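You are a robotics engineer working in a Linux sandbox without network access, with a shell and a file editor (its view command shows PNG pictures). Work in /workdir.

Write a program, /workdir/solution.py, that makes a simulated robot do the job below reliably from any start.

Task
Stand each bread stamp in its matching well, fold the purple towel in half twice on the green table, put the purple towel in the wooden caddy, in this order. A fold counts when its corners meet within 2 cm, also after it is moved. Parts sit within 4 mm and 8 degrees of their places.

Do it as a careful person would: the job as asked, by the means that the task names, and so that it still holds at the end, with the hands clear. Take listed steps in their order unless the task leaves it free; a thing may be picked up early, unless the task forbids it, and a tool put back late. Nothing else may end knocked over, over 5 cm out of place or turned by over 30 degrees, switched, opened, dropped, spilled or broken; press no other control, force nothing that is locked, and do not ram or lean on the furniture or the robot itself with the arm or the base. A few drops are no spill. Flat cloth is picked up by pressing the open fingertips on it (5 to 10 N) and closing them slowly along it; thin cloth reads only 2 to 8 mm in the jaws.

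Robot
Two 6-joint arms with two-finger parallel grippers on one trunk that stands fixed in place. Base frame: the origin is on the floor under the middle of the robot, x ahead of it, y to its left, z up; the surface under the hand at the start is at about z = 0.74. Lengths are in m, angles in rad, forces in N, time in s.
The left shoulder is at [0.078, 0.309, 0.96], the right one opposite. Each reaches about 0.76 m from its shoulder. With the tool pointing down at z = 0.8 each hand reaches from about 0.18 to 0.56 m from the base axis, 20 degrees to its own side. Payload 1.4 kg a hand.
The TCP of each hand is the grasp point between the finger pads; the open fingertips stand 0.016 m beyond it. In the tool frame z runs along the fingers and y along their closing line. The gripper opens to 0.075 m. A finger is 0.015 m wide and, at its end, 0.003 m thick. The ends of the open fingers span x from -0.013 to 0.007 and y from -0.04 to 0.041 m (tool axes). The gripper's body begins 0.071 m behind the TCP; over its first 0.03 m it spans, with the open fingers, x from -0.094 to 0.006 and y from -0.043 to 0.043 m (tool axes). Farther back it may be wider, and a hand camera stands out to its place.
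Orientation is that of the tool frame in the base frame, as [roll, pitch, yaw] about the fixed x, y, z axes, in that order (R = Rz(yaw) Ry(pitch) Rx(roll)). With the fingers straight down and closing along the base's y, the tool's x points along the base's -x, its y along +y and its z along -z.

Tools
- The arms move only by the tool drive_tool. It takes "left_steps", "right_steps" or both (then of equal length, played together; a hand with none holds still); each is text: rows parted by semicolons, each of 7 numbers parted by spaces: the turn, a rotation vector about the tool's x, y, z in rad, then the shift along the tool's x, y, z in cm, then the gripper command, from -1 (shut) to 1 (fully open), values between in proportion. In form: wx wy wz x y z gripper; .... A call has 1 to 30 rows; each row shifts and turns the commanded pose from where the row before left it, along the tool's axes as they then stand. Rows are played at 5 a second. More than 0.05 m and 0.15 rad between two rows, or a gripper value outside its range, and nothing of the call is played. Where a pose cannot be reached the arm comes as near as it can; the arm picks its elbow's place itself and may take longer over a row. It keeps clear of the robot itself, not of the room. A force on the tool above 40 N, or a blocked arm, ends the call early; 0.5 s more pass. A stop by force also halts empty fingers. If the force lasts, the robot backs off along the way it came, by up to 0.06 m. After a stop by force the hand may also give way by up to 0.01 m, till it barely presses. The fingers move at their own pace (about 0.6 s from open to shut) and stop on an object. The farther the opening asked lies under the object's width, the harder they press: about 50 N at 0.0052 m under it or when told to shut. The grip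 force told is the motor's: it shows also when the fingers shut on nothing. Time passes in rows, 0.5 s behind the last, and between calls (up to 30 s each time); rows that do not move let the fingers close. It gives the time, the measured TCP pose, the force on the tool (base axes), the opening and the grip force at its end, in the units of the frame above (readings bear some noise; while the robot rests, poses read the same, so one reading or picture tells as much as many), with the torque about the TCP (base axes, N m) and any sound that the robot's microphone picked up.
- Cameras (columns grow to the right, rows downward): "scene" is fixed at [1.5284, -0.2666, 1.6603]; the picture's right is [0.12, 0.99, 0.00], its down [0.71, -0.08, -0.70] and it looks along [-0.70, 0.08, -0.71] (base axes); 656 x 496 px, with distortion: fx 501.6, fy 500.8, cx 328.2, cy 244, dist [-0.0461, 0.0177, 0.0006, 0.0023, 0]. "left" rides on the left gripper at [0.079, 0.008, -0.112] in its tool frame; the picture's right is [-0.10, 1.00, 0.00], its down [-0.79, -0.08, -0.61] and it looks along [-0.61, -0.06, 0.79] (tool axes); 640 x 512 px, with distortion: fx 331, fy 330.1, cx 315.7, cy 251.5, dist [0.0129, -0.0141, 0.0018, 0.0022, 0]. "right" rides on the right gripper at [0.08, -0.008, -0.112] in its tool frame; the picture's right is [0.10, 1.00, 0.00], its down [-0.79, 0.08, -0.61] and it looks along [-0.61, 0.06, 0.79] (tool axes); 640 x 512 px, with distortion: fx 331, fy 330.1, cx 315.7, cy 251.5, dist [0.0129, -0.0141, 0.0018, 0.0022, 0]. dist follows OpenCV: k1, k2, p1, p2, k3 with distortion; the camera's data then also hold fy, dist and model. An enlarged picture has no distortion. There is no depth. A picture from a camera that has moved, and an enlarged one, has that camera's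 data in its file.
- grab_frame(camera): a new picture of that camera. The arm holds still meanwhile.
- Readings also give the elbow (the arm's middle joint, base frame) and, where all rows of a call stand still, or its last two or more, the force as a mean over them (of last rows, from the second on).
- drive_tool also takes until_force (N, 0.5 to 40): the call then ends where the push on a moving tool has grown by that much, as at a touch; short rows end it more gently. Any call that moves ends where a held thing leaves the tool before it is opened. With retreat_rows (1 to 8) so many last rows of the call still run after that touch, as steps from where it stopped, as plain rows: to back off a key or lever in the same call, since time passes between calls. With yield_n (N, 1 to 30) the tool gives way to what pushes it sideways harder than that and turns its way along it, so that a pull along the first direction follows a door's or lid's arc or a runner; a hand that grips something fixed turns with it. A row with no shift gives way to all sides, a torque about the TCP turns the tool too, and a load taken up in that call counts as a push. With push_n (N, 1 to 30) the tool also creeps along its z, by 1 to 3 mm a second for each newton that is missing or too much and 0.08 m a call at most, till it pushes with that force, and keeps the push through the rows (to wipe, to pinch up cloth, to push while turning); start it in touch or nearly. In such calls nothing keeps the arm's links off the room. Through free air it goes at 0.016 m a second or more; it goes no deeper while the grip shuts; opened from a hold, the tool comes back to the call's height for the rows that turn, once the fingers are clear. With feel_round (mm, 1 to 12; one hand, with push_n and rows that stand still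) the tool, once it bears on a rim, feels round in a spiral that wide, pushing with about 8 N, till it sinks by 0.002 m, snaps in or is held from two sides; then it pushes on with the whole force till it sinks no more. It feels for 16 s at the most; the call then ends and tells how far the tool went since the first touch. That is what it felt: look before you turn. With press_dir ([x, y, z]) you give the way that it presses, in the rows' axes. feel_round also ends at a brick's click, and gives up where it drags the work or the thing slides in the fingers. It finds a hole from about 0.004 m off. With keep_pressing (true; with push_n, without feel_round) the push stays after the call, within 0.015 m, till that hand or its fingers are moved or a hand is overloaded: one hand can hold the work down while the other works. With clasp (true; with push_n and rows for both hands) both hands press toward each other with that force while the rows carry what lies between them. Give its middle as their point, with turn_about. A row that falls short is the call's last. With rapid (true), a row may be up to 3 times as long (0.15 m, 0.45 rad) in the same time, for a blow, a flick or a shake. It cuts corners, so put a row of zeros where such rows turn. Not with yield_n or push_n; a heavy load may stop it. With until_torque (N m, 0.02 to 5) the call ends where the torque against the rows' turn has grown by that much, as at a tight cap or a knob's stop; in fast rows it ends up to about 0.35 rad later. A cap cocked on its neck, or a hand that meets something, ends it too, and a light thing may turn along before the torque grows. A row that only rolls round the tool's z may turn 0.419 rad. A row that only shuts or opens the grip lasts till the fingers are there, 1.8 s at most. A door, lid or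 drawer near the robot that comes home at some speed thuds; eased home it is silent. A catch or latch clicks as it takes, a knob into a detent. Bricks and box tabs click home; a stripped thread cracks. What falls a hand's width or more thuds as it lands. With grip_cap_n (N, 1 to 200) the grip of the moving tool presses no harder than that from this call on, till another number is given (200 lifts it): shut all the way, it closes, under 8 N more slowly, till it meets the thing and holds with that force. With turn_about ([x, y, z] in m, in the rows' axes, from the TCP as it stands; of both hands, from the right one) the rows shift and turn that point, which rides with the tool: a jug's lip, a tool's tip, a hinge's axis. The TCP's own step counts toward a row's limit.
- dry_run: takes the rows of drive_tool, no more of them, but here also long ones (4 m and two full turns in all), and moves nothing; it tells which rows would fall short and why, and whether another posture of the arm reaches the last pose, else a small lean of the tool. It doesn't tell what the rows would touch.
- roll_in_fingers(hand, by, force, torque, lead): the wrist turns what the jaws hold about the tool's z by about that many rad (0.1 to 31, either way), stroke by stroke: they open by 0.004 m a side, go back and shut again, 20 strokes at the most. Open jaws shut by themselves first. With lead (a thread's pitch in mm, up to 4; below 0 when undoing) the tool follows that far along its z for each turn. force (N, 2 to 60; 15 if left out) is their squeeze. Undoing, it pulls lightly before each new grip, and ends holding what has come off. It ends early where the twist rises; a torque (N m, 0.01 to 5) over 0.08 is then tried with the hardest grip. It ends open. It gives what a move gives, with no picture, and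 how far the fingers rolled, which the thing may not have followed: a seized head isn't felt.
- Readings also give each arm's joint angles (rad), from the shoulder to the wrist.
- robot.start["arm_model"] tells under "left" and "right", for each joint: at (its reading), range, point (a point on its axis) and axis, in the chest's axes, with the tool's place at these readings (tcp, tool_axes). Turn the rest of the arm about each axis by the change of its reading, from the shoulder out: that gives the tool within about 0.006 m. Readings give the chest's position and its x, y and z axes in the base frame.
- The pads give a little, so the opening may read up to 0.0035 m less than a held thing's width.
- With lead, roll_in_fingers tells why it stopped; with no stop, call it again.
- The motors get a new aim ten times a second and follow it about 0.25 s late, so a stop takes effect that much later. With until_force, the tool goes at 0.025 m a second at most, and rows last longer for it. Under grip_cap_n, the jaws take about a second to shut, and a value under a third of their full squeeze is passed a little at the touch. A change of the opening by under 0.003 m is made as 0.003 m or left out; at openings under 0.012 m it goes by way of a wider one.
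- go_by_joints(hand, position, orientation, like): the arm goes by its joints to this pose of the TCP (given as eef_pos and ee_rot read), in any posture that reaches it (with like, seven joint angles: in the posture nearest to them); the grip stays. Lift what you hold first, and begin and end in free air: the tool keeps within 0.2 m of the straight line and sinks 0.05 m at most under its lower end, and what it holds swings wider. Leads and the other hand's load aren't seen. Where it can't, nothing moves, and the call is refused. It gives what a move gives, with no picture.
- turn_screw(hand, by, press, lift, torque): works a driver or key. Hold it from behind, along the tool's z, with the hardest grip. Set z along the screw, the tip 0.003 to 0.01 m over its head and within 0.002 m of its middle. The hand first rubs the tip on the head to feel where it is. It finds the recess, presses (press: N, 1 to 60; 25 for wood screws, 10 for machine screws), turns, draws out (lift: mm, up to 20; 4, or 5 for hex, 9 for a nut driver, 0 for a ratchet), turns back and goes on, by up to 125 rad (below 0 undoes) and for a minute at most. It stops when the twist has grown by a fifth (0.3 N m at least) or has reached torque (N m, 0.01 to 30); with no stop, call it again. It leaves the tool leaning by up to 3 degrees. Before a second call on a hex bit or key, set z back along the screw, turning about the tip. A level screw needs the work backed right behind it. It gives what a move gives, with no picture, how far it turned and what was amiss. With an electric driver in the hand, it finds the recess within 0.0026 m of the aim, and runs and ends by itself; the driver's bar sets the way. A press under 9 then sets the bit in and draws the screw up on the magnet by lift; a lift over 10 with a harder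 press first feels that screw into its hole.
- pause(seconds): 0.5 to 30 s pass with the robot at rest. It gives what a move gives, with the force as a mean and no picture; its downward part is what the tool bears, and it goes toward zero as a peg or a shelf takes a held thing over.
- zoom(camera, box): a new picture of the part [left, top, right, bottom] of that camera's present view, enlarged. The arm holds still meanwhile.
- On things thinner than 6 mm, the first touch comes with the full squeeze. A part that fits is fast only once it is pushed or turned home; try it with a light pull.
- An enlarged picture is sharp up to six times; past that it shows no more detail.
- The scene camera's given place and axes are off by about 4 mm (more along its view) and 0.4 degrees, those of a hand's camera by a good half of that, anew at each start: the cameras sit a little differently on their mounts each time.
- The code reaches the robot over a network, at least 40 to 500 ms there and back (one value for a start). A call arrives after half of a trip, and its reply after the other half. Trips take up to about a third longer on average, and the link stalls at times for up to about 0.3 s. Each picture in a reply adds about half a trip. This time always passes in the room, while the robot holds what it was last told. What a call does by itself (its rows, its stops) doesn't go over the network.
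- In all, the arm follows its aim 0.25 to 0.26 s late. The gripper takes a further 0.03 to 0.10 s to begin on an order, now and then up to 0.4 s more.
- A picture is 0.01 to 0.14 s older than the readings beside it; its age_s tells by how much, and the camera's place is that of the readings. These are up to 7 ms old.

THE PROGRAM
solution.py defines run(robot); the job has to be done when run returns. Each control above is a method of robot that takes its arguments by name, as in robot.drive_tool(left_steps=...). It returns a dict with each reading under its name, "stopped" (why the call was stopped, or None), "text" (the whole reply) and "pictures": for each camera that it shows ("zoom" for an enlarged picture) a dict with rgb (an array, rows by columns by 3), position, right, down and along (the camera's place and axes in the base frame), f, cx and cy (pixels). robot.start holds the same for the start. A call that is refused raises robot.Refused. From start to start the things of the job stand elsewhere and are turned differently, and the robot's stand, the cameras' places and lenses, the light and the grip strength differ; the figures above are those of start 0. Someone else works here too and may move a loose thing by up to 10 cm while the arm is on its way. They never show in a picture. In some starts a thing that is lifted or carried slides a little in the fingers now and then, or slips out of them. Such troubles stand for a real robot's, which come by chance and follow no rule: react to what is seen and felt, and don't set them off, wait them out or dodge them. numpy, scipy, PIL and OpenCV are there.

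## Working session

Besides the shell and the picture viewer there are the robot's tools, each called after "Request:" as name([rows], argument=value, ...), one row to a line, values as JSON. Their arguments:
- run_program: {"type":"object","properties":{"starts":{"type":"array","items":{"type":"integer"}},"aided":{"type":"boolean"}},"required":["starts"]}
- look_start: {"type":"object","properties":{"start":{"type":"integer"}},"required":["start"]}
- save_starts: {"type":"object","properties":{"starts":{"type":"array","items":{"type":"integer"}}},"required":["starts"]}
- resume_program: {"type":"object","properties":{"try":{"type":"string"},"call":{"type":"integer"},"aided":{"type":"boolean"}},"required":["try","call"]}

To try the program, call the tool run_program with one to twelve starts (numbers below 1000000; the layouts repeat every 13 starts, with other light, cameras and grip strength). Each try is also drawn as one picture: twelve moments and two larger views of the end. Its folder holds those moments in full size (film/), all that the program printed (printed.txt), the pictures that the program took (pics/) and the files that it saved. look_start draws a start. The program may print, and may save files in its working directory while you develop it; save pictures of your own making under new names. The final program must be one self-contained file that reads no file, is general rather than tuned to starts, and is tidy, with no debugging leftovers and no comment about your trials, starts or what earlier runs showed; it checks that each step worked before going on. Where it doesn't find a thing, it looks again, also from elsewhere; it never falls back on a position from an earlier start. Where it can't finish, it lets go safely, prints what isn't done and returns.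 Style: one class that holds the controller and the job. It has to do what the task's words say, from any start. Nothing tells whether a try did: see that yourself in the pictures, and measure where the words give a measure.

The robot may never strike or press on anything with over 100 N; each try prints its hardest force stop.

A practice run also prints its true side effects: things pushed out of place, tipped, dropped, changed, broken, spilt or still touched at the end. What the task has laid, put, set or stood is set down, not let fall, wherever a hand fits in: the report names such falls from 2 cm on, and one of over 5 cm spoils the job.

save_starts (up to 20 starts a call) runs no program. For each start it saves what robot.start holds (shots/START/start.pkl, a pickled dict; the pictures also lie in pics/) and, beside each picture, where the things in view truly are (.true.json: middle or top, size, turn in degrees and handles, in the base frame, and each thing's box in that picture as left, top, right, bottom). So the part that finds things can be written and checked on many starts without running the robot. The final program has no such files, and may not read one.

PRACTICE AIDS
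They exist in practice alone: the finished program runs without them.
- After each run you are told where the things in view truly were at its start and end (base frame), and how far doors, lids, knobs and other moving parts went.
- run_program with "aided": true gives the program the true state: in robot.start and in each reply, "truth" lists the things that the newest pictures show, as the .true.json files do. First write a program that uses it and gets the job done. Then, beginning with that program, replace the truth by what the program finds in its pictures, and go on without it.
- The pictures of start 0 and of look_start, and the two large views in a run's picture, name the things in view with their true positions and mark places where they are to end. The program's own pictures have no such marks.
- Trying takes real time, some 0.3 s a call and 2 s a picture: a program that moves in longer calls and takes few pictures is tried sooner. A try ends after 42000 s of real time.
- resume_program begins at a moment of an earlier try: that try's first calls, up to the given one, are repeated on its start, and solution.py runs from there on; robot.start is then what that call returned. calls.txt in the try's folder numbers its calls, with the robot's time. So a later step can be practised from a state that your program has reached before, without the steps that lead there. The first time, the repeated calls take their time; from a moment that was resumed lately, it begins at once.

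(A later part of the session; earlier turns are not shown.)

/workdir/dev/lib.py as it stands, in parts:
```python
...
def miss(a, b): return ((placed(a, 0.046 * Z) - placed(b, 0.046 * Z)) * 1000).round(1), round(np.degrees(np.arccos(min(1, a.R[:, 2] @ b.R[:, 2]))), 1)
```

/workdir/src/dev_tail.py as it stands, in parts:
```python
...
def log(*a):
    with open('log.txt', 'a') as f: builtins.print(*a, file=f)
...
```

```bash
cd /workdir; cat > src/k.sh <<'EOF'
cd /workdir; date; for d in $(ls -dtr runs/* | tail -${1:-1}); do echo == $d; grep 'TOWEL seen\|TOWEL RES\|^RES\|PRINT\|TEXT\|cant\|up \[\|bite\|jut' $d/log.txt | sed 's/  */ /g; s/\[\[0.*\]\] 1-0/1-0/; s/ lean.*//; s/ note //;s/TOWEL seen//; s/TOWEL RES//; s/ at \[.*up / /; s/ top .*//; s/aside.*drawn/drawn/; s/miss.*jut/jut/; s/dq.*F/F/' | awk '{k=$0; sub(/^ *#[0-9]+/,"",k); if (k!=p) print; p=k}' | cut -c1-135; grep -A30 Traceback $d/printed.txt | grep -v '\^\|~~' | cut -c1-160 | tail -3; done
EOF
sh src/k.sh 6
```

```text
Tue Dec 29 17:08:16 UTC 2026
== runs/188_start1024
#33 cant 0 now [ 0.0008 -0.013 ]
#36 up [-0.088 -0.0375 -0.003 0.0275 0.0768 0.126 ] w 0.0019
#37 up [-0.084 -0.0345 0.0248 0.0743 0.123 ] w 0.0019
 #41 1-0, 2-3 [-7 1 2] [3 1 2]
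 #50 1-0, 2-3 [-6 0 2] [2 1 3]
RES low 0.33 #58 r t 107.8 [ 0.4165 -0.5117 0.7493] err [ 1.1 -2.2 3.3] [-0.9 -0.4 -0.3] F [-3.1, 3.9, 0.3] w 0.072 0.1
RES shut #61 r t 111.8 [ 0.417 -0.5316 0.7619] err [1.7 3.5 7. ] [ 0.2 -0.1 -0.3] F [-0.5, 1.0, 1.6] w 0.0026 52.3
#66 bite 0.0163 drawn -0.003 w 0.0026
RES B #67 [10 0 1] [4 0 3] [ 8 -37 47] [ 6 -40 49] tip [ 73. -54. 45.]
 #71 [ 0 -5 6] [-3 -2 2] [-1 -6 2] max 8
 #78 [ 2 -6 6] [-2 -4 3] [ 0 -7 2] max 9
 #88 [ 1 -6 6] [-2 -3 3] [-1 -6 2] max 9
RES low 0.27 #93 l t 170.9 [ 0.3333 -0.0888 0.7511] err [-2.5 -1.9 4.7] [-0.3 0.6 -0.4] F [-1.9, 0.0, 4.8] w 0.072 0.3
RES shut #95 l t 174.2 [ 0.3152 -0.0912 0.7638] err [ 4.9 -4.3 8.6] [-1.1 -1.9 0.2] F [0.4, -0.7, 0.8] w 0.004 44.4
 over #98 [ 3 -17 13] [ 1 -12 11] [-3 -9 2] max 21
 low #100 [ 8 -9 9] [ 6 -8 7] [ 6 -10 3] max 15
 down #102 [ 6 -9 14] [ 4 -6 13] [ 0 -6 5] max 18
 #105 [ 2 -8 6] [-1 -3 3] [-4 -4 2] max 10
#105 length 0.2251 breadth 0.1586 jut [-0.0154 -0.0088]
== runs/188_start1038
#34 cant 0 now [-0.0037 -0.0101]
#37 up [-0.0882 -0.0365 -0.0025 0.0273 0.077 0.1265] w 0.002
#38 up [-0.0827 -0.0337 0.0023 0.0225 0.0715 0.1203] w 0.002
 #42 1-0, 2-3 [-8 0 2] [3 1 2]
 #52 1-0, 2-3 [-7 0 2] [3 0 2]
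RES low 0.27 #60 r t 110.0 [ 0.4101 -0.5141 0.7476] err [ 2.1 -2.6 1.2] [-1. -0.6 0. ] F [-0.6, 2.3, 0.0] w 0.0716 0.2
RES shut #63 r t 114.0 [ 0.4095 -0.5353 0.76 ] err [1.4 1.7 4.8] [ 0.6 -0.1 -0.4] F [-0.7, 1.2, 1.6] w 0.0027 36.4
#68 bite 0.016 drawn -0.005 w 0.0026
RES B #69 [13 -2 1] [ 6 -3 3] [ 11 -33 43] [ 7 -36 45] tip [ 73. -53. 46.]
 #73 [ 0 -7 6] [-3 -3 2] [ 0 -8 1] max 9
 #80 [ 2 -6 6] [-2 -3 2] [ 1 -7 1] max 9
 #90 [ 1 -6 6] [-2 -3 2] [ 1 -7 1] max 9
RES low 0.27 #95 l t 173.3 [ 0.3385 -0.1021 0.7507] err [-3.6 -1.5 4.3] [-0.1 0.9 -0.3] F [-3.0, 2.2, 4.4] w 0.0721 0.8
RES shut #97 l t 177.0 [ 0.3186 -0.1032 0.7627] err [ 2.1 -2.6 7.5] [ 0.1 -1.3 0.1] F [-1.0, 0.6, 2.4] w 0.0041 37.1
 over #100 [ 3 -10 15] [ 1 -7 14] [-3 -6 1] max 18
 low #102 [ 8 -6 15] [ 6 -5 14] [ 3 -7 1] max 18
 down #104 [ 11 -12 17] [ 10 -11 16] [ 6 -12 4] max 24
 #107 [ 11 -15 5] [ 5 -10 2] [ 4 -12 1] max 19
#107 length 0.2351 breadth 0.1553 jut [-0.0143 -0.0084]
== runs/188_start1037
#35 cant 0 now [-0.0018 -0.0112]
#38 up [-0.0875 -0.0362 0.0003 0.0273 0.0778 0.1268] w 0.0017
#39 up [-0.0847 -0.035 0.0245 0.0745 0.123 ] w 0.002
 #43 1-0, 2-3 [-5 0 3] [3 1 2]
 #53 1-0, 2-3 [-5 0 3] [3 1 3]
RES low 0.33 #61 r t 120.5 [ 0.4106 -0.513 0.7476] err [ 1.6 -1.2 1.6] [-0.6 -0.5 0. ] F [-1.0, 2.1, 0.4] w 0.0721 0.1
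RES shut #64 r t 124.5 [ 0.4096 -0.5351 0.7607] err [0.6 2.3 5.9] [ 0.8 0.1 -0.2] F [1.8, -2.3, 2.8] w 0.0027 52.2
#69 bite 0.0161 drawn -0.003 w 0.0024
RES B #70 [8 2 1] [3 2 4] [ 11 -32 41] [ 6 -37 48] tip [ 73. -54. 47.]
 #74 [-1 -2 6] [-2 2 2] [ 0 -5 2] max 7
 #81 [ 0 -3 6] [-2 1 2] [ 0 -5 2] max 7
RES low 0.27 #96 l t 189.0 [ 0.3355 -0.0982 0.751 ] err [-2.2 -2.1 4.6] [-0.2 0.6 -0.2] F [-1.6, 0.1, 4.5] w 0.0721 0.1
RES shut #98 l t 192.7 [ 0.3149 -0.1 0.762 ] err [ 2.8 -4. 6.8] [-0.7 -1.1 0.2] F [-0.3, -1.5, 1.7] w 0.0041 50.1
 over #101 [ 10 -19 18] [ 9 -15 15] [ 1 -8 -1] max 28
 low #103 [ 17 -11 14] [17 -8 12] [10 -8 -2] max 25
 down #105 [10 -9 20] [ 9 -5 17] [ 1 -5 3] max 24
 #108 [ 6 -9 6] [ 3 -3 3] [ 1 -5 1] max 12
#108 length 0.236 breadth 0.1668 jut [-0.0197 -0.0119]
== runs/188_start1053
#33 cant 0 now [-0.0056 -0.0114]
#36 up [-0.0852 -0.0342 -0.0025 0.0263 0.0758 0.1258] w 0.002
#37 up [-0.0857 -0.035 0.0013 0.0243 0.0743 0.1233] w 0.002
 #41 1-0, 2-3 [-7 -1 2] [3 1 2]
 #51 1-0, 2-3 [-7 -1 2] [3 0 5]
RES low 0.65 #59 r t 113.1 [ 0.3532 -0.6143 0.7452] err [ 0.2 -0.1 1.7] [-0.5 0. -0.2] F [-2.4, 7.0, 0.9] w 0.0717 0.6
RES shut #62 r t 116.9 [ 0.3551 -0.6401 0.7628] err [ 2.2 -0.3 10.5] [-0.3 -0.7 -0.2] F [-0.6, 2.3, 1.2] w 0.0025 50.1
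#67 bite 0.017 drawn -0.008 w 0.0025
RES B #68 [ 9 -6 1] [ 2 -7 3] [ 12 -39 50] [ 9 -41 55] tip [ 74. -54. 45.]
 #72 [-1 -2 6] [-2 1 3] [ 2 -7 2] max 9
 #79 [ 0 -2 6] [-2 1 3] [ 2 -6 2] max 9
 #89 [ 0 -2 6] [-2 1 3] [ 2 -6 2] max 8
RES low 0.27 #106 l t 200.7 [ 0.2922 -0.1875 0.7486] err [-2.7 -2.1 6. ] [-0.3 0.7 -0.1] F [-0.3, -5.1, 0.0] w 0.072 0.5
RES shut #108 l t 204.2 [ 0.2716 -0.1897 0.7671] err [ 3.5 -4.3 9.3] [-1. -1.2 -0. ] F [-0.1, 0.6, 2.2] w 0.0039 50.4
 over #111 [ 0 -2 19] [ 0 1 15] [-1 -6 4] max 19
 low #113 [ 1 -2 18] [-1 1 14] [ 0 -5 1] max 18
 down #115 [ 6 -6 22] [ 5 -4 18] [ 4 -9 4] max 24
 #118 [ 4 -8 6] [ 1 -4 2] [ 3 -7 1] max 11
#118 length 0.2251 breadth 0.1585 jut [-0.0221 -0.0099]
== runs/188_start1036
#35 cant 0 now [ 0.0041 -0.0158]
#38 up [-0.084 -0.0327 -0.003 0.0275 0.078 0.1273] w 0.002
#39 up [-0.1285 -0.0825 -0.0342 0.0008 0.0208 0.0695 0.118 ] w 0.002
 #43 1-0, 2-3 [-5 1 2] [2 3 2]
 #52 1-0, 2-3 [-5 1 2] [2 2 3]
RES low 0.33 #60 r t 126.8 [ 0.4025 -0.5129 0.748 ] err [ 2.1 -2.5 2. ] [-1.1 -0. 0.2] F [-4.0, 5.0, 1.8] w 0.0719 0.1
RES shut #63 r t 131.7 [ 0.4017 -0.5344 0.7593] err [1.3 1.5 4.5] [ 0.2 0.4 -0.1] F [-0.2, 2.0, 1.0] w 0.0026 35.5
#68 bite 0.0145 drawn -0.003 w 0.0026
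RES B #69 [11 2 1] [6 3 3] [ 13 -33 40] [ 10 -34 43] tip [ 74. -53. 44.]
 #73 [ 2 -2 5] [1 2 3] [-1 -5 2] max 7
 #80 [ 3 -2 5] [2 2 3] [-1 -5 2] max 7
 #91 [ 2 -2 5] [1 2 3] [-1 -5 2] max 7
RES low 0.27 #96 l t 201.7 [ 0.3378 -0.0902 0.7482] err [-1.4 -1.7 1.8] [ 0.1 0.6 -0.2] F [-0.7, -0.8, 2.6] w 0.0716 0.1
RES shut #98 l t 206.1 [ 0.3192 -0.0961 0.7671] err [ 5.6 -7.5 11.9] [-1.3 -2.3 0.4] F [-0.6, 0.1, 1.6] w 0.0041 35.7
 over #101 [ 5 -5 14] [ 7 -5 10] [ 1 -9 6] max 16
 low #103 [ 7 -3 12] [ 9 -2 8] [ 6 -8 4] max 14
 down #105 [ 1 -1 9] [2 0 5] [ 0 -7 2] max 9
 #108 [ 2 -1 5] [0 4 3] [-2 -3 2] max 7
#108 length 0.2273 breadth 0.1608 jut [-0.0213 -0.0109]
== runs/188_start1040
#33 cant 0 now [-0.0057 -0.0079]
#36 up [-0.0872 -0.0362 0.0008 0.0283 0.0778 0.1268] w 0.002
#37 up [-0.0885 -0.037 0.0015 0.025 0.075 0.1238] w 0.002
 #41 1-0, 2-3 [-7 -3 2] [3 2 2]
 #51 1-0, 2-3 [-8 -2 2] [3 0 4]
RES low 0.65 #59 r t 125.5 [ 0.3528 -0.615 0.7441] err [2.3 0.1 0.5] [-0.4 0.2 -0.2] F [-2.5, 7.1, 1.6] w 0.0722 0.1
RES shut #62 r t 129.8 [ 0.3526 -0.6285 0.7417] err [ 2.1 12.1 -10.7] [ 3. 1.1 -0.7] F [1.4, 0.4, -0.4] w 0.0464 37.5
PRINT Stopped: the towel is not in the fingers.
 #68 1-0, 2-3 [-7 -2 2] [ 3 -1 3]
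RES low 0.65 #76 r t 154.5 [ 0.354 -0.6132 0.7436] err [1.3 2. 0.1] [-0.6 0.3 -0.2] F [-1.8, 4.2, 0.9] w 0.0722 0.0
RES shut #79 r t 158.9 [ 0.3542 -0.626 0.7408] err [ 1.6 14.7 -11.6] [ 3.4 1.2 -1. ] F [1.2, 0.4, 0.5] w 0.0491 37.1
PRINT Stopped: the towel is not in the fingers.
 #85 1-0, 2-3 [-7 -3 2] [ 2 -4 3]
 #92 1-0, 2-3 [-7 -3 2] [3 0 2]
RES low 0.63 #100 r t 196.4 [ 0.348 -0.6149 0.7457] err [ 0.3 -0.3 2. ] [-0.9 0.1 -0.1] F [-2.4, 7.8, 2.7] w 0.0718 0.1
RES shut #103 r t 200.7 [ 0.3503 -0.6407 0.7601] err [ 2.6 -0.5 7.6] [-0.9 -0.8 -0.4] F [-0.7, 3.1, 1.9] w 0.0023 50.0
#108 bite 0.0164 drawn 0.001 w 0.0023
RES B #109 [10 6 1] [3 3 3] [ 13 -31 55] [ 9 -33 55] tip [ 76. -54. 46.]
 #113 [-9 -4 5] [-11 -1 0] [ 2 -7 1] max 15
 #120 [-8 -4 5] [-11 0 0] [ 2 -6 2] max 15
 #130 [-8 -4 5] [-11 0 0] [ 3 -7 2] max 16
 #142 [-8 -4 5] [-11 1 0] [ 3 -6 2] max 16
RES low 0.27 #147 l t 295.0 [ 0.2917 -0.1816 0.7476] err [-3.1 -2.6 5.1] [-0.3 0.8 -0.2] F [-1.2, -0.1, 1.5] w 0.0722 0.6
RES shut #149 l t 299.0 [ 0.2706 -0.1819 0.7624] err [ 2.6 -2.9 4.6] [-0.2 -1.5 -0. ] F [-0.5, 1.3, 1.3] w 0.0039 39.3
 over #152 [-9 2 20] [-8 5 13] [-2 -5 4] max 22
 low #154 [-7 -4 19] [-9 -1 13] [ 2 -6 3] max 21
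 down #156 [-8 -4 20] [-8 0 14] [ 2 -8 4] max 22
 #159 [-8 -8 5] [-10 -3 2] [ 0 -7 1] max 12
#159 length 0.2329 breadth 0.1619 jut [-0.0117 -0.0093]
```

```bash
cd /workdir; ls; ls src; wc -l src/*.py; ls runs | tail -20
```

```text
dev
log.txt
old
pics
points.txt
runs
shots
solution.py
src
start0
trials.lock
trials.txt
v
a_clear.py
a_head.py
a_stamps.py
b_job.py
build.sh
c_a_stamps.py
c_b_stamps.py
c_towel.py
cl.sh
dev_tail.py
e66.py
e80.py
e81.py
e82.py
e83.py
e84.py
e85.py
e86.py
e87.py
e88.py
e89.py
e90.py
e91.py
e92.py
e93.py
e94.py
f.sh
g.sh
h.sh
k.sh
l.sh
last.sh
p.sh
release.py
res.sh
st.sh
u.sh
x_cloth.py
    47 src/a_clear.py
   557 src/a_head.py
   115 src/a_stamps.py
   228 src/b_job.py
   111 src/c_a_stamps.py
   255 src/c_b_stamps.py
   438 src/c_towel.py
   137 src/dev_tail.py
    10 src/e66.py
     2 src/e80.py
    10 src/e81.py
     3 src/e82.py
    23 src/e83.py
    23 src/e84.py
    38 src/e85.py
     7 src/e86.py
    29 src/e87.py
    19 src/e88.py
     5 src/e89.py
    20 src/e90.py
    31 src/e91.py
     4 src/e92.py
    26 src/e93.py
    20 src/e94.py
    10 src/release.py
     0 src/x_cloth.py
  2168 total
185_start1034
185_start1035
186_start1036
186_start1037
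186_start1038
186_start1039
186_start1040
186_start1041
187_start1017
187_start1024
187_start1031
187_start1036
187_start1038
187_start1039
188_start1024
188_start1036
188_start1037
188_start1038
188_start1040
188_start1053
```

```bash
cd /workdir; cat src/c_towel.py
```

```text
    # ---- handling cloth

    def tip(self, hand):
        return fingertips(*self.pose(hand))

    def leaning(self, hand, point, axes, way, *rest, **named):
        """The step to a point with the fingers leaned toward a way as little as the arm's reach allows."""
        for lean in np.arange(0, 1.2, 0.02):
            step = tips_at(point, turn(lean * np.cross(way, Z)) @ axes, *rest, **named)
            if self.room(hand, *step[:2]) > 0.06:
                return step
        raise Trouble(f"the {hand} hand can't reach {point.round(2)}")

    def reaching(self, hand, point, axes, *rest, **named):
        return self.leaning(hand, point, axes, unit(flat(point) - flat(shoulder(hand))), *rest, **named)

    def holds_cloth(self, hand):
        return self.goal[hand].opening == 0 and 0.0012 < self.width(hand) < 0.02

    def check_hold(self, *hands):
        if not all(map(self.holds_cloth, hands)):
            raise Trouble("the towel is not in the fingers")

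    def pinch(self, hands, spots, axes, cant, push=8):
        """Presses the open fingertips on the cloth, with the jaws' line sloped by cant, and closes them along it."""
        aims, misses = dict(spots), dict.fromkeys(hands, 0)
        axes = {hand: axes[hand] @ turn(cant * X) for hand in hands}

        def at(hand, height, *rest, **named):
            return tips_at(aims[hand] + height * Z, axes[hand], *rest, **named)

        for _ in range(3):
            aims = {hand: aims[hand] - misses[hand] for hand in hands}
            self.lead({hand: [at(hand, 0.015, 0.04, 0), at(hand, 0.006), at(hand, -0.001, 0.04, 4, 2)] for hand in hands})
            misses = {hand: flat(self.tip(hand)) - spots[hand] for hand in hands}
            self.note(misses=list(misses.values()))
            if max(abs(misses[hand] @ axes[hand][:, 1]) for hand in hands) < 0.0025:
                break
        aims = {hand: aims[hand] + (self.tip(hand)[2] + 0.001 - aims[hand][2]) * Z for hand in hands}  # the push counts from the touch
        self.note(touch=[aims[hand][2] - TABLE_Z for hand in hands])
        self.drive({hand: [Step(opening=max(0.017, self.width(hand)), push=push), at(hand, -0.001, 0.017, rows=6)] for hand in hands})
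        self.note(cant=cant, now=[self.pose(hand)[1][2, 1] for hand in hands])
        self.drive({hand: [at(hand, -0.001, 0.0, push), Step(rows=3)] for hand in hands}, grip_cap_n=40)
        self.note(w=[self.width(hand) for hand in hands], grip=[self.reading[hand + '_grip_force'] for hand in hands])
        for _ in range(3):
            weak = [hand for hand in hands if self.reading[hand + "_grip_force"] < 10]
            if weak:
                self.drive({hand: [tips_at(flat(self.tip(hand)), axes[hand], push=0)] for hand in hands})
                self.drive({hand: [Step(opening=self.width(hand) + 0.004), Step(opening=0.0), Step(rows=2)] for hand in weak})
                self.note(w=[self.width(hand) for hand in hands], grip=[self.reading[hand + '_grip_force'] for hand in hands])

    def slide(self, hand, points, angles, push, jaws=None, opening=FULL_OPENING, exact=None):
        """Presses the open fingertips on cloth and leads it through these points, turned by these angles.

        The jaws may be wanted along a given line, and the length of the slide may be wanted exact along another.
        """
        azimuths = np.arange(0, 2 * np.pi, 0.1) if jaws is None else heading(jaws) + np.array([-1, 1]) * np.pi / 2
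        spins, choices = np.array([turn(angle * Z) for angle in angles]), []
        for azimuth, tilt in product(azimuths, np.arange(-0.6, 0.81, 0.1)):
            axes = spins @ tool_axes(azimuth, tilt)
            positions = points - axes @ FINGERTIP
            room, rolls = self.room(hand, positions + 0.03 * Z, axes).min(), self.joints(hand, positions, axes)[:, 5]
            if room > 0.02 and abs(np.diff(rolls)).max() < 2:
                choices.append((abs(tilt) + 20 * max(0, 0.15 - room) + 0.05 * abs(rolls).max(), positions, axes))
        for _, positions, axes in sorted(choices, key=lambda choice: choice[0]):
            if hand_gaps(positions + 0.005 * Z, axes, opening, self.bodies()).min() > 0.006:
                break
        else:
            raise Trouble(f"the {hand} hand can't slide the towel there")
        leg = points[-1] - points[-2]
        positions[-1] += leg * min(0.3, 0.009 / (np.linalg.norm(leg) + 1e-9))  # as far as the soft joints trail
        steps = [Step(*pose) for pose in zip(positions, axes)]
        self.note(slide=axes[0][:, 2], jaws=axes[0][:, 1], shift=points[-1] - points[0], angle=angles[-1])
        self.travel(hand, Step(positions[0] + 0.035 * Z, axes[0], opening))
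        self.lead({hand: [Step(positions[0] + 0.012 * Z), steps[0]._replace(push=push, rows=3)]}, 0.03)
        end = self.tip(hand) + points[-1] - points[0]
        self.lead({hand: [*steps[1:], Step(rows=1)]}, 0.03)
        for _ in range(0 if exact is None else 4):
            way = exact * np.sign(leg @ exact)
            lack = (end - self.tip(hand)) @ way + 0.002  # the cloth yields before it follows
            self.note(lack=lack)
            if lack < 0.0012:
                break
            self.lead({hand: [Step(self.goal[hand].position + (lack + 0.001) * way, rows=2)]})
        self.lead({hand: [Step(self.pose(hand)[0], push=0, rows=2), Step(self.pose(hand)[0] + 0.04 * Z)]}, 0.03)
        self.travel(hand, Step(*self.rest_pose(hand), FULL_OPENING))

    # ---- finding the towel

    def towel_views(self, middle, width):
        """Views in which to look for the towel, each with its middle: around a point, all over its side of the table, and from a hand."""
        yield self.scene_view(middle, width), middle
        middle = self.table_corner + [0.2, 0.36, 0]
        yield self.scene_view(middle, 1.1), middle
        view = self.look_at(RIGHT, middle, 0.5)
        self.park(RIGHT)
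        yield view, middle

    def find_towel(self):
        """The open towel's middle and the directions of its sides, from its far edge."""
        for view, middle in self.towel_views(self.table_corner + [0.2, 0.28, 0], 0.75):
            points = towel_points(view, middle)
            if len(points) > 0.55 * TOWEL_WIDTH * TOWEL_LENGTH * 1e6:
                far_left, far_right = corner_of(points, X + Y), corner_of(points, X - Y)
                along = unit(far_left - far_right)
                across = np.cross(along, Z)
                whole = np.linalg.norm(far_left - far_right) > TOWEL_LENGTH - 0.015
                far = (far_left + far_right) / 2 if whole else far_left - TOWEL_LENGTH / 2 * along
                return Record(middle=far - TOWEL_WIDTH / 2 * across, across=across, along=along, whole=whole)
        raise Trouble("the towel is not seen lying open")

    def find_folded(self, middle, width, way, height=0.003):
        """The rectangle around the folded towel."""
        for view, middle in self.towel_views(middle, width):
            points = towel_points(view, middle, height)
            points = points[points[:, 1] > self.table_corner[1]]
            pixels = project(view, points)
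            if len(points) > 0.12 * TOWEL_WIDTH * TOWEL_LENGTH * 1e6 and (pixels > 4).all() and (pixels < np.array(view.image.shape[1::-1]) - 5).all():
                return rectangle_of(points, way)
        raise Trouble("the towel is not seen")

    def find_strip(self):
        """The once folded towel. Its right end may hang over the table's edge, so it is measured from its left end."""
        strip = self.find_folded(self.table_corner + [0.1, 0.29, 0], 0.7, Y)
        if strip.breadth > 0.2 or strip.length < 0.3:
            raise Trouble("the towel does not lie folded once")
        strip.middle, strip.length = strip.middle + (strip.length - STRIP_LENGTH) / 2 * strip.along, STRIP_LENGTH
        return strip

    def find_packet(self, height=0.008):
        """The twice folded towel, whose length points to its loop."""
        packet = self.find_folded(self.packet.middle, 0.5, self.packet.along, height)
        if packet.breadth > 0.22 or packet.length > 0.3:
            raise Trouble("the towel does not lie folded twice")
        self.packet = packet
        return packet

    # ---- folding

    def drag_towel(self, towel, shift):
        """Slides the open towel by the side that leads."""
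        spots = [towel.middle + (TOWEL_LENGTH / 2 - 0.05) * np.sign(shift @ towel.along) * towel.along + part * towel.across
                 for part in np.arange(-0.11, 0.111, 0.01)]
        for spot in sorted(spots, key=lambda spot: -unit(spot - towel.middle) @ shift):
            ends = np.array([spot, spot + shift])
            if ends[:, 0].min() > self.table_corner[0] + 0.035:
                with suppress(Trouble):
                    return self.slide(RIGHT, ends - 0.002 * Z, [0, 0], 5, towel.along, 0.05)
        raise Trouble("the towel can't be slid within reach")

    def middle_spots(self, towel, shift=0):
        return {hand: towel.middle + shift + SIDE[hand] * (TOWEL_LENGTH / 2 - HEM_INSET[hand]) * towel.along for hand in SIDE}

    def middle_axes(self, hand, towel, spot):
        """How a hand takes the open towel at a spot; the left one has to lean for it. Jaws set askew make the halves hang true."""
        way = turn(0.2 * Z) @ -towel.along
        return self.leaning(hand, spot + 0.03 * Z - 0.004 * towel.along, tool_axes(heading(way), 0), way).axes

    def middle_lean(self, towel, shift=0):
        """How far the hands would lean to take the open towel, if that can be done well within the table's edges."""
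        spots = self.middle_spots(towel, shift)
        if all(((spot - self.table_corner)[:2] > [0.045, 0.08]).all() for spot in spots.values()):
            with suppress(Trouble):
                return max(np.arccos(-self.middle_axes(hand, towel, spot)[2, 2]) for hand, spot in spots.items())
        return np.pi

    def towel_within_reach(self):
        """Slides the towel till both hands reach its long middle line."""
        for _ in range(4):
            towel = self.find_towel()
            self.note(lean=self.middle_lean(towel))
            if towel.whole and self.middle_lean(towel) < 0.53:
                return towel
            aside = self.caddy.t[1] - 0.165 - TOWEL_LENGTH / 2 * towel.along[1] - TOWEL_WIDTH / 2 * abs(towel.across[1]) - towel.middle[1]
            shifts = [aside * Y + ahead * X for ahead in np.arange(-0.07, 0.071, 0.01)]
            self.drag_towel(towel, min(shifts, key=lambda shift: max(0.4, self.middle_lean(towel, shift)) + 2 * abs(shift[0])))
        raise Trouble("the towel does not come within reach")

    def see_middle(self, hand, towel, rough):
        """The spot on the open towel's middle line, as the hand sees it that hovers roughly over it."""
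        view = self.hand_view(hand)
        points, outward = towel_points(view, rough, 0.001, (0.25, 0.2)), SIDE[hand] * towel.along
        beside = points[abs((points - rough) @ towel.along + 0.025) < 0.025]
        across = ((beside - rough) @ towel.across).max(initial=0) - TOWEL_WIDTH / 2
        along = (border_of(points, rough - 0.07 * towel.across, outward) - rough) @ outward - HEM_INSET[hand]
        by_stripes = stripes_beside(view, rough, towel.across) - MIDDLE_STRIPE
        self.note(across=across, along=along, stripes=by_stripes)
        if max(abs(across), abs(along)) > 0.03:
            raise Trouble("the towel is not where it was")
        return rough + next(iter(by_stripes[abs(by_stripes - across) < 0.02]), across) * towel.across + along * outward

    def lifts_evenly(self, hand, towel):
        """Whether a hand has raised the towel in a single ridge along its middle."""
        seen = stripes_beside(self.hand_view(hand), self.tip(hand), towel.across)
        self.note(up=seen, w=self.width(hand), lean=np.arccos(-self.pose(hand)[1][2, 2]), room=self.room(hand, *self.pose(hand)))
        seen = seen[(abs(seen) > 0.012) & (abs(seen) < 0.1)]
        return len(seen) >= 3 and any((abs(seen[:, None] - nearness * PINCHED_STRIPES) < 0.006).any(1).all() for nearness in (1, 1.06, 1.12))

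    def take_middle(self, towel):
        """Pinches up the open towel at two spots; a hand that gets it unevenly smooths it out and tries again."""
        spots, empty = self.middle_spots(towel), list(SIDE)
        axes = {hand: self.middle_axes(hand, towel, spots[hand]) for hand in SIDE}

        def at(hand, height, *rest, **named):
            return tips_at(spots[hand] + height * Z, axes[hand], *rest, **named)

        self.lead(self.swing({hand: at(hand, 0.03, 0.04) for hand in SIDE}))
        for tries, cant in enumerate((0, 0.01, -0.01, 0.02, -0.02, 0)):  # both fingertips have to bear
            for hand in empty:
                spots[hand] = self.see_middle(hand, towel, spots[hand])
                axes[hand] = self.middle_axes(hand, towel, spots[hand])
            self.pinch(empty, spots, axes, cant)
            lift = {hand: [at(hand, 0.02, push=0, rows=2)] for hand in empty}
            if self.drive(lift):
                self.drive(lift)
            empty = [hand for hand in empty if not (self.holds_cloth(hand) and (tries == 5 or self.lifts_evenly(hand, towel)))]
            if not empty:
                return spots, axes
            smoothing = {hand: [at(hand, -0.001, push=5, rows=3), Step(opening=0.046, rows=5)] for hand in empty if self.holds_cloth(hand)}
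            if smoothing:
                self.lead(smoothing)
            self.lead({hand: [at(hand, 0.03, 0.046, 0, rows=2)] for hand in empty})
        raise Trouble("the towel is not in the fingers")

    def fold_lengthwise(self):
        """Lifts the towel by its long middle line, so that the halves hang together, and draws it back onto the table."""
        towel = self.towel_within_reach()
        spots, axes = self.take_middle(towel)
        self.peek(spots)
        taut = np.linalg.norm(spots[LEFT] - spots[RIGHT]) / 2 + 0.005
        edge = flat([self.table_corner[0], self.caddy.t[1] - 0.408])

        def held(hand, ahead, height, *rest, **named):
            straight = turn(-heading(towel.across) * Z) @ axes[hand]
            return self.leaning(hand, edge + [ahead, SIDE[hand] * taut, height], straight, -Y, *rest, **named)

        self.lead({hand: [held(hand, towel.middle[0] - edge[0] - 0.06, 0.13), held(hand, -0.03, 0.17), held(hand, -0.03, 0.05)] for hand in SIDE}, 0.03)
        self.check_hold(*SIDE)
        self.note(w=[self.width(hand) for hand in SIDE], grip=[self.reading[hand + '_grip_force'] for hand in SIDE])
        self.lead({hand: [held(hand, 0.09, 0.035), held(hand, 0.16, 0.015), held(hand, 0.172, 0.012, 0.024, rows=2),
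                          held(hand, 0.19, 0.012, rows=2), held(hand, 0.18, 0.065)] for hand in SIDE}, 0.02)
        self.park(*SIDE)
        self.find_strip()

    def see_hem(self, hand, cloth, inward, inset):
        """Points on the cloth's hem, inset from its open side, on that side and on the table's edge, as a hand sees them."""
        rough = cloth.middle - cloth.length / 2 * cloth.along
        edge, open_side = rough - (rough - self.table_corner) @ inward * inward, SIDE[hand] * cloth.across
        point = edge + 0.035 * inward + 0.02 * open_side
        view = self.look_at(hand, point, 0.28, swerve=angle_between(point - shoulder(hand), np.cross(inward, Z)))
        side = border_of(towel_points(view, rough), rough + 0.04 * cloth.along, open_side)
        grip = border_of(towel_points(view, rough, rim=False), side - inset * open_side, -cloth.along)
        found = edge_beside(view, grip - (grip - edge) @ inward * inward, inward)
        self.note(rough=rough, side=side, hem=grip, edge=found)
        self.table_corner = self.table_corner + (found - edge) @ inward * inward
        if abs((grip - rough) @ cloth.along) > 0.03 or abs((side - rough) @ open_side - cloth.breadth / 2) > 0.03:
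            raise Trouble("the towel is not where it was")
        return Record(grip=grip, side=side, edge=found)

    def hem_over_edge(self, hand, find, place, inward, inset):
        """Slides the cloth till its hem juts past the table's edge at this place along it, but not so far as to droop."""
        along = np.cross(inward, Z)
        for slides in range(6):
            cloth = find()
            middle, angle = cloth.middle - cloth.length / 2 * cloth.along, angle_between(cloth.along, inward)
            hem = self.see_hem(hand, cloth, inward, inset) if -0.04 < (middle - self.table_corner) @ inward < 0.11 else None
            grip = hem.grip if hem else middle
            short, aside = (grip - self.table_corner) @ inward + OVERHANG, (middle - self.table_corner) @ along - place
            self.note(length=cloth.length, breadth=cloth.breadth, angle=angle, short=short, aside=aside)
            if hem and abs(angle) < 0.1 and abs(aside) < 0.016 and abs(short) < 0.004 + 0.0005 * slides:
                return cloth, hem
            spot = middle + (0.125 if short > -0.03 else cloth.length - 0.125) * cloth.along
            goal = grip - short * inward - aside * along + turn(angle * Z) @ (spot - grip)
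            self.slide(hand, np.array([spot, goal]), [0, angle], 5, along, 0.06, inward)
        raise Trouble("the towel does not come to the table's edge")

    def scoop(self, hand, edge, inward):
        """Brings one finger up the table's side under the jutting hem and shuts the jaws on all layers; returns the hand's tilt."""
        def lower_tip(out, up, most, opening, **named):
            for lean in np.arange(most, 0, -0.01):
                axes = edge_axes(inward, lean, tilt)
                step = tips_at(edge - out * inward + up * Z + opening / 2 * axes[:, 1], axes, opening, **named)
                if (step.position - axes @ WRIST_TO_TCP - self.error[hand][BASE])[0] > CHEST_CLEAR:
                    break
            return step

        for tilt in np.arange(0.27, 0.9, 0.02):
            around = [lower_tip(0.026, 0.02, 0.4, 0.072), lower_tip(0.025, -0.02, 0.5, 0.072), lower_tip(0.001, -0.028, 0.7, 0.072)]
            up = [lower_tip(0.001, -0.006, 0.7, 0.045), lower_tip(-0.001, 0.004, 0.7, 0.02), Step(rows=1)]
            shut = lower_tip(-0.001, 0.004, 0.7, 0.0, rows=3)
            if min(self.room(hand, *step[:2]) for step in (*around, shut)) > 0.2:
                break
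        self.travel(hand, around[0])
        self.lead({hand: around[1:]}, 0.02)
        self.show(hand, tag=tilt)
        self.lead({hand: up}, 0.01)
        self.drive({hand: [shut, Step(rows=3)]}, grip_cap_n=40)
        self.raw('RES shut', edge)
        self.check_hold(hand)
        return tilt

    def see_tail(self, strip):
        """The loose corner at the strip's left end, as the right hand sees it."""
        rough = strip.middle + strip.length / 2 * strip.along - strip.breadth / 2 * strip.across
        view = self.look_at(RIGHT, rough + 0.03 * strip.across, 0.25, swerve=angle_between(rough - shoulder(RIGHT), X))
        return corner_of(towel_points(view, rough, 0.002, (0.06, 0.06)), strip.along - strip.across)

    def fold_across(self):
        """Takes the strip's right hem by its faces and lays it on the left one."""
        strip, hem = self.hem_over_edge(RIGHT, self.find_strip, 0.1, Y, 0.072)
        tail = self.see_tail(strip)
        if np.linalg.norm(self.see_hem(RIGHT, strip, Y, 0.072).grip - hem.grip) > 0.008:
            raise Trouble("the towel has been moved")
        along, across, tilt = strip.along, strip.across, self.scoop(RIGHT, hem.edge, Y)
        start = flat(self.tip(RIGHT))
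        bite, aside = (hem.edge - hem.grip) @ along, (start - hem.side) @ across

        def held(point, height, lean, *rest, **named):
            return self.leaning(RIGHT, point + height * Z, edge_axes(Y, lean, tilt), X, *rest, **named)

        self.lead({RIGHT: [held(start + 0.005 * along, 0.03, 0.6), held(start + 0.04 * along, 0.08, 0.3), held(start + 0.12 * along, 0.14, 0)]}, 0.03)
        self.check_hold(RIGHT)
        end = tail + aside * across - (bite - 0.002) * along
        self.lead({RIGHT: [held(end - 0.19 * along, 0.145, -0.35), held(end - 0.11 * along, 0.1, -0.55), held(end - 0.04 * along, 0.045, -0.7)]}, 0.025)
        with suppress(Trouble):  # the scoop can have drawn the strip along
            beside = tail + 0.03 * across
            drawn = (border_of(towel_points(self.hand_view(RIGHT), beside, 0.002, (0.035, 0.035)), beside, along) - tail) @ along
            end = end + drawn * along * (abs(drawn) < 0.025)
            self.note(bite=bite, aside=aside, tail=tail, drawn=drawn, w=self.width(RIGHT))
            self.raw('RES B', tail)
        self.lead({RIGHT: [held(end - 0.005 * along, 0.028, -0.7), held(end, 0.018, -0.7), Step(rows=1)]}, 0.025)
        self.check_hold(RIGHT)
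        self.note(miss=self.tip(RIGHT) - end, w=self.width(RIGHT))
        self.lead({RIGHT: [Step(opening=0.016, rows=3), held(end + 0.032 * along, 0.022, -0.7), held(end + 0.035 * along, 0.1, -0.3)]}, 0.02)
        self.park(RIGHT)
        self.packet = Record(middle=end - 0.1 * along, along=-along)
        self.find_packet()

    # ---- stowing

    def in_compartment(self, x, y, height=0.0):
        return placed(self.caddy, np.array([x, y - 0.036, height]))

    def turn_packet(self):
        """Slides the folded towel to the caddy's side and turns its loop away from the robot."""
        goal, parts = flat([self.table_corner[0] + 0.145, self.caddy.t[1] - 0.25]), np.linspace(0, 1, 7)
        for _ in range(4):
            packet = self.find_packet()
            angle = angle_between(packet.along, X)
            self.note(length=packet.length, breadth=packet.breadth, miss=packet.middle - goal, angle=angle)
            if abs(angle) < 0.3 and np.linalg.norm(packet.middle - goal) < 0.06:
                return
            points = packet.middle + np.c_[np.minimum(1, 3 * parts), parts, parts] * (goal - packet.middle)
            self.slide(RIGHT, points + 0.003 * Z, parts * (angle + np.clip(0.1 * angle, -0.06, 0.06)), 6)
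            self.packet = Record(middle=goal, along=X)
        raise Trouble("the folded towel does not come to the caddy")

    def carry_in(self):
        """Takes the folded towel by its four hems, lifts it till it hangs and lays it in the compartment, loop first.

        It is held near its four loose corners. A swing to the side on the way down spreads out the closed corner, which droops.
        """
        self.turn_packet()
        packet, hem = self.hem_over_edge(LEFT, self.find_packet, self.table_corner[1] - self.caddy.t[1] + 0.25, X, 0.055)
        self.follow_caddy(self.scene_view(self.caddy.t, 0.62))
        tilt = self.scoop(LEFT, hem.edge, X)
        start = flat(self.tip(LEFT))
        aside = (hem.side - start) @ packet.across - 0.082

        def held(point, lean):
            return self.reaching(LEFT, point, edge_axes(X, lean, tilt))

        def over(x, y, height, lean=0.7):
            return held(self.in_compartment(x, y + aside, height), lean)

        self.go(held(start + [0.015, 0, 0.04], 0.45), held(start + [0.05, 0, 0.13], 0.55), held(start + [0.1, 0, 0.21], 0.6),
                held(start + [0.13, 0, 0.285], 0.6), pace=0.028)
        self.check_hold(LEFT)
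        self.go(over(0.113, -0.02, 0.285), Step(rows=2), pace=0.028)
        self.check_hold(LEFT)
        self.raw('RES over', self.in_compartment(0.1, -0.09, 0.12))
        self.go(over(0.113, -0.02, 0.23), over(0.075, 0, 0.19), over(0.023, 0.035, 0.14), over(-0.027, 0.05, 0.095), Step(rows=1), pace=0.02)
        self.raw('RES low', self.in_compartment(0, -0.09, 0.05))
        self.go(over(-0.057, 0.03, 0.06), Step(rows=1), over(-0.075, -0.006, 0.03), Step(rows=1), pace=0.02)
        self.packet = Record(middle=self.in_compartment(0, 0), along=X)
        self.raw('RES down', self.in_compartment(0, -0.09, 0.05))
        self.go(Step(opening=0.018, rows=3), over(-0.114, -0.003, 0.04), over(-0.126, 0, 0.12, 0.5), pace=0.02)
        self.park(LEFT)

    def stow_towel(self):
        """Brings the folded towel into the caddy and slides it till it lies between the walls."""
        if not covers(self.caddy, self.packet.middle):
            self.carry_in()
        for slides in range(4):
            goal, packet = self.in_compartment(0, 0), self.find_packet(0.016)
            sides = np.array([packet.length * packet.along, packet.breadth * packet.across])
            jut = (abs((packet.middle - goal) @ self.caddy.R) + abs(sides @ self.caddy.R).sum(0) / 2)[:2] - COMPARTMENT
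            angle = angle_between(packet.along, self.caddy.R[:, 0])
            self.note(length=packet.length, breadth=packet.breadth, miss=packet.middle - goal, angle=angle, jut=jut)
            if jut.max() < 0.005 + 0.004 * slides:
                return
            if slides < 3:
                self.slide(LEFT, np.array([packet.middle, goal]) + 0.011 * Z, [0, 1.1 * angle], 7)
        raise Trouble("the towel does not lie flat in the caddy")

    # ---- the job

    def let_go(self):
        """Sets down what the hands hold, opens them and brings them to rest."""
        self.set_stamp_down()
        holding = [hand for hand in SIDE if self.holds_cloth(hand) and self.tip(hand)[2] > TABLE_Z + 0.04]
        with suppress(Trouble):
            if holding:
                self.drive({hand: [Step(self.goal[hand].position + (TABLE_Z + 0.04 - self.tip(hand)[2]) * Z)] for hand in holding}, until_force=15)
        for hand in SIDE:
            self.clear_hand(hand)
        with suppress(Trouble):
            self.park(*SIDE)

    def attempt(self, step):
        """Does a step of the job, beginning anew after a mishap; returns whether it got done."""
        for _ in range(3):
            try:
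                step()
                return True
            except (Trouble, self.robot.Refused) as trouble:
                print(f"Stopped: {trouble}.")
                self.let_go()
        return False

    def run(self):
        steps = [("finding the caddy", self.calibrate), ("standing the stamps in their wells", self.stand_stamps),
                 ("the towel's first fold", self.fold_lengthwise), ("the towel's second fold", self.fold_across),
                 ("putting the towel in the caddy", self.stow_towel), ("the last check of the stamps", self.stand_stamps)]
        while steps and self.attempt(steps[0][1]):
            steps.pop(0)
        print("Not done: " + ", ".join(name for name, _ in steps) + "." if steps else "Done.")
```

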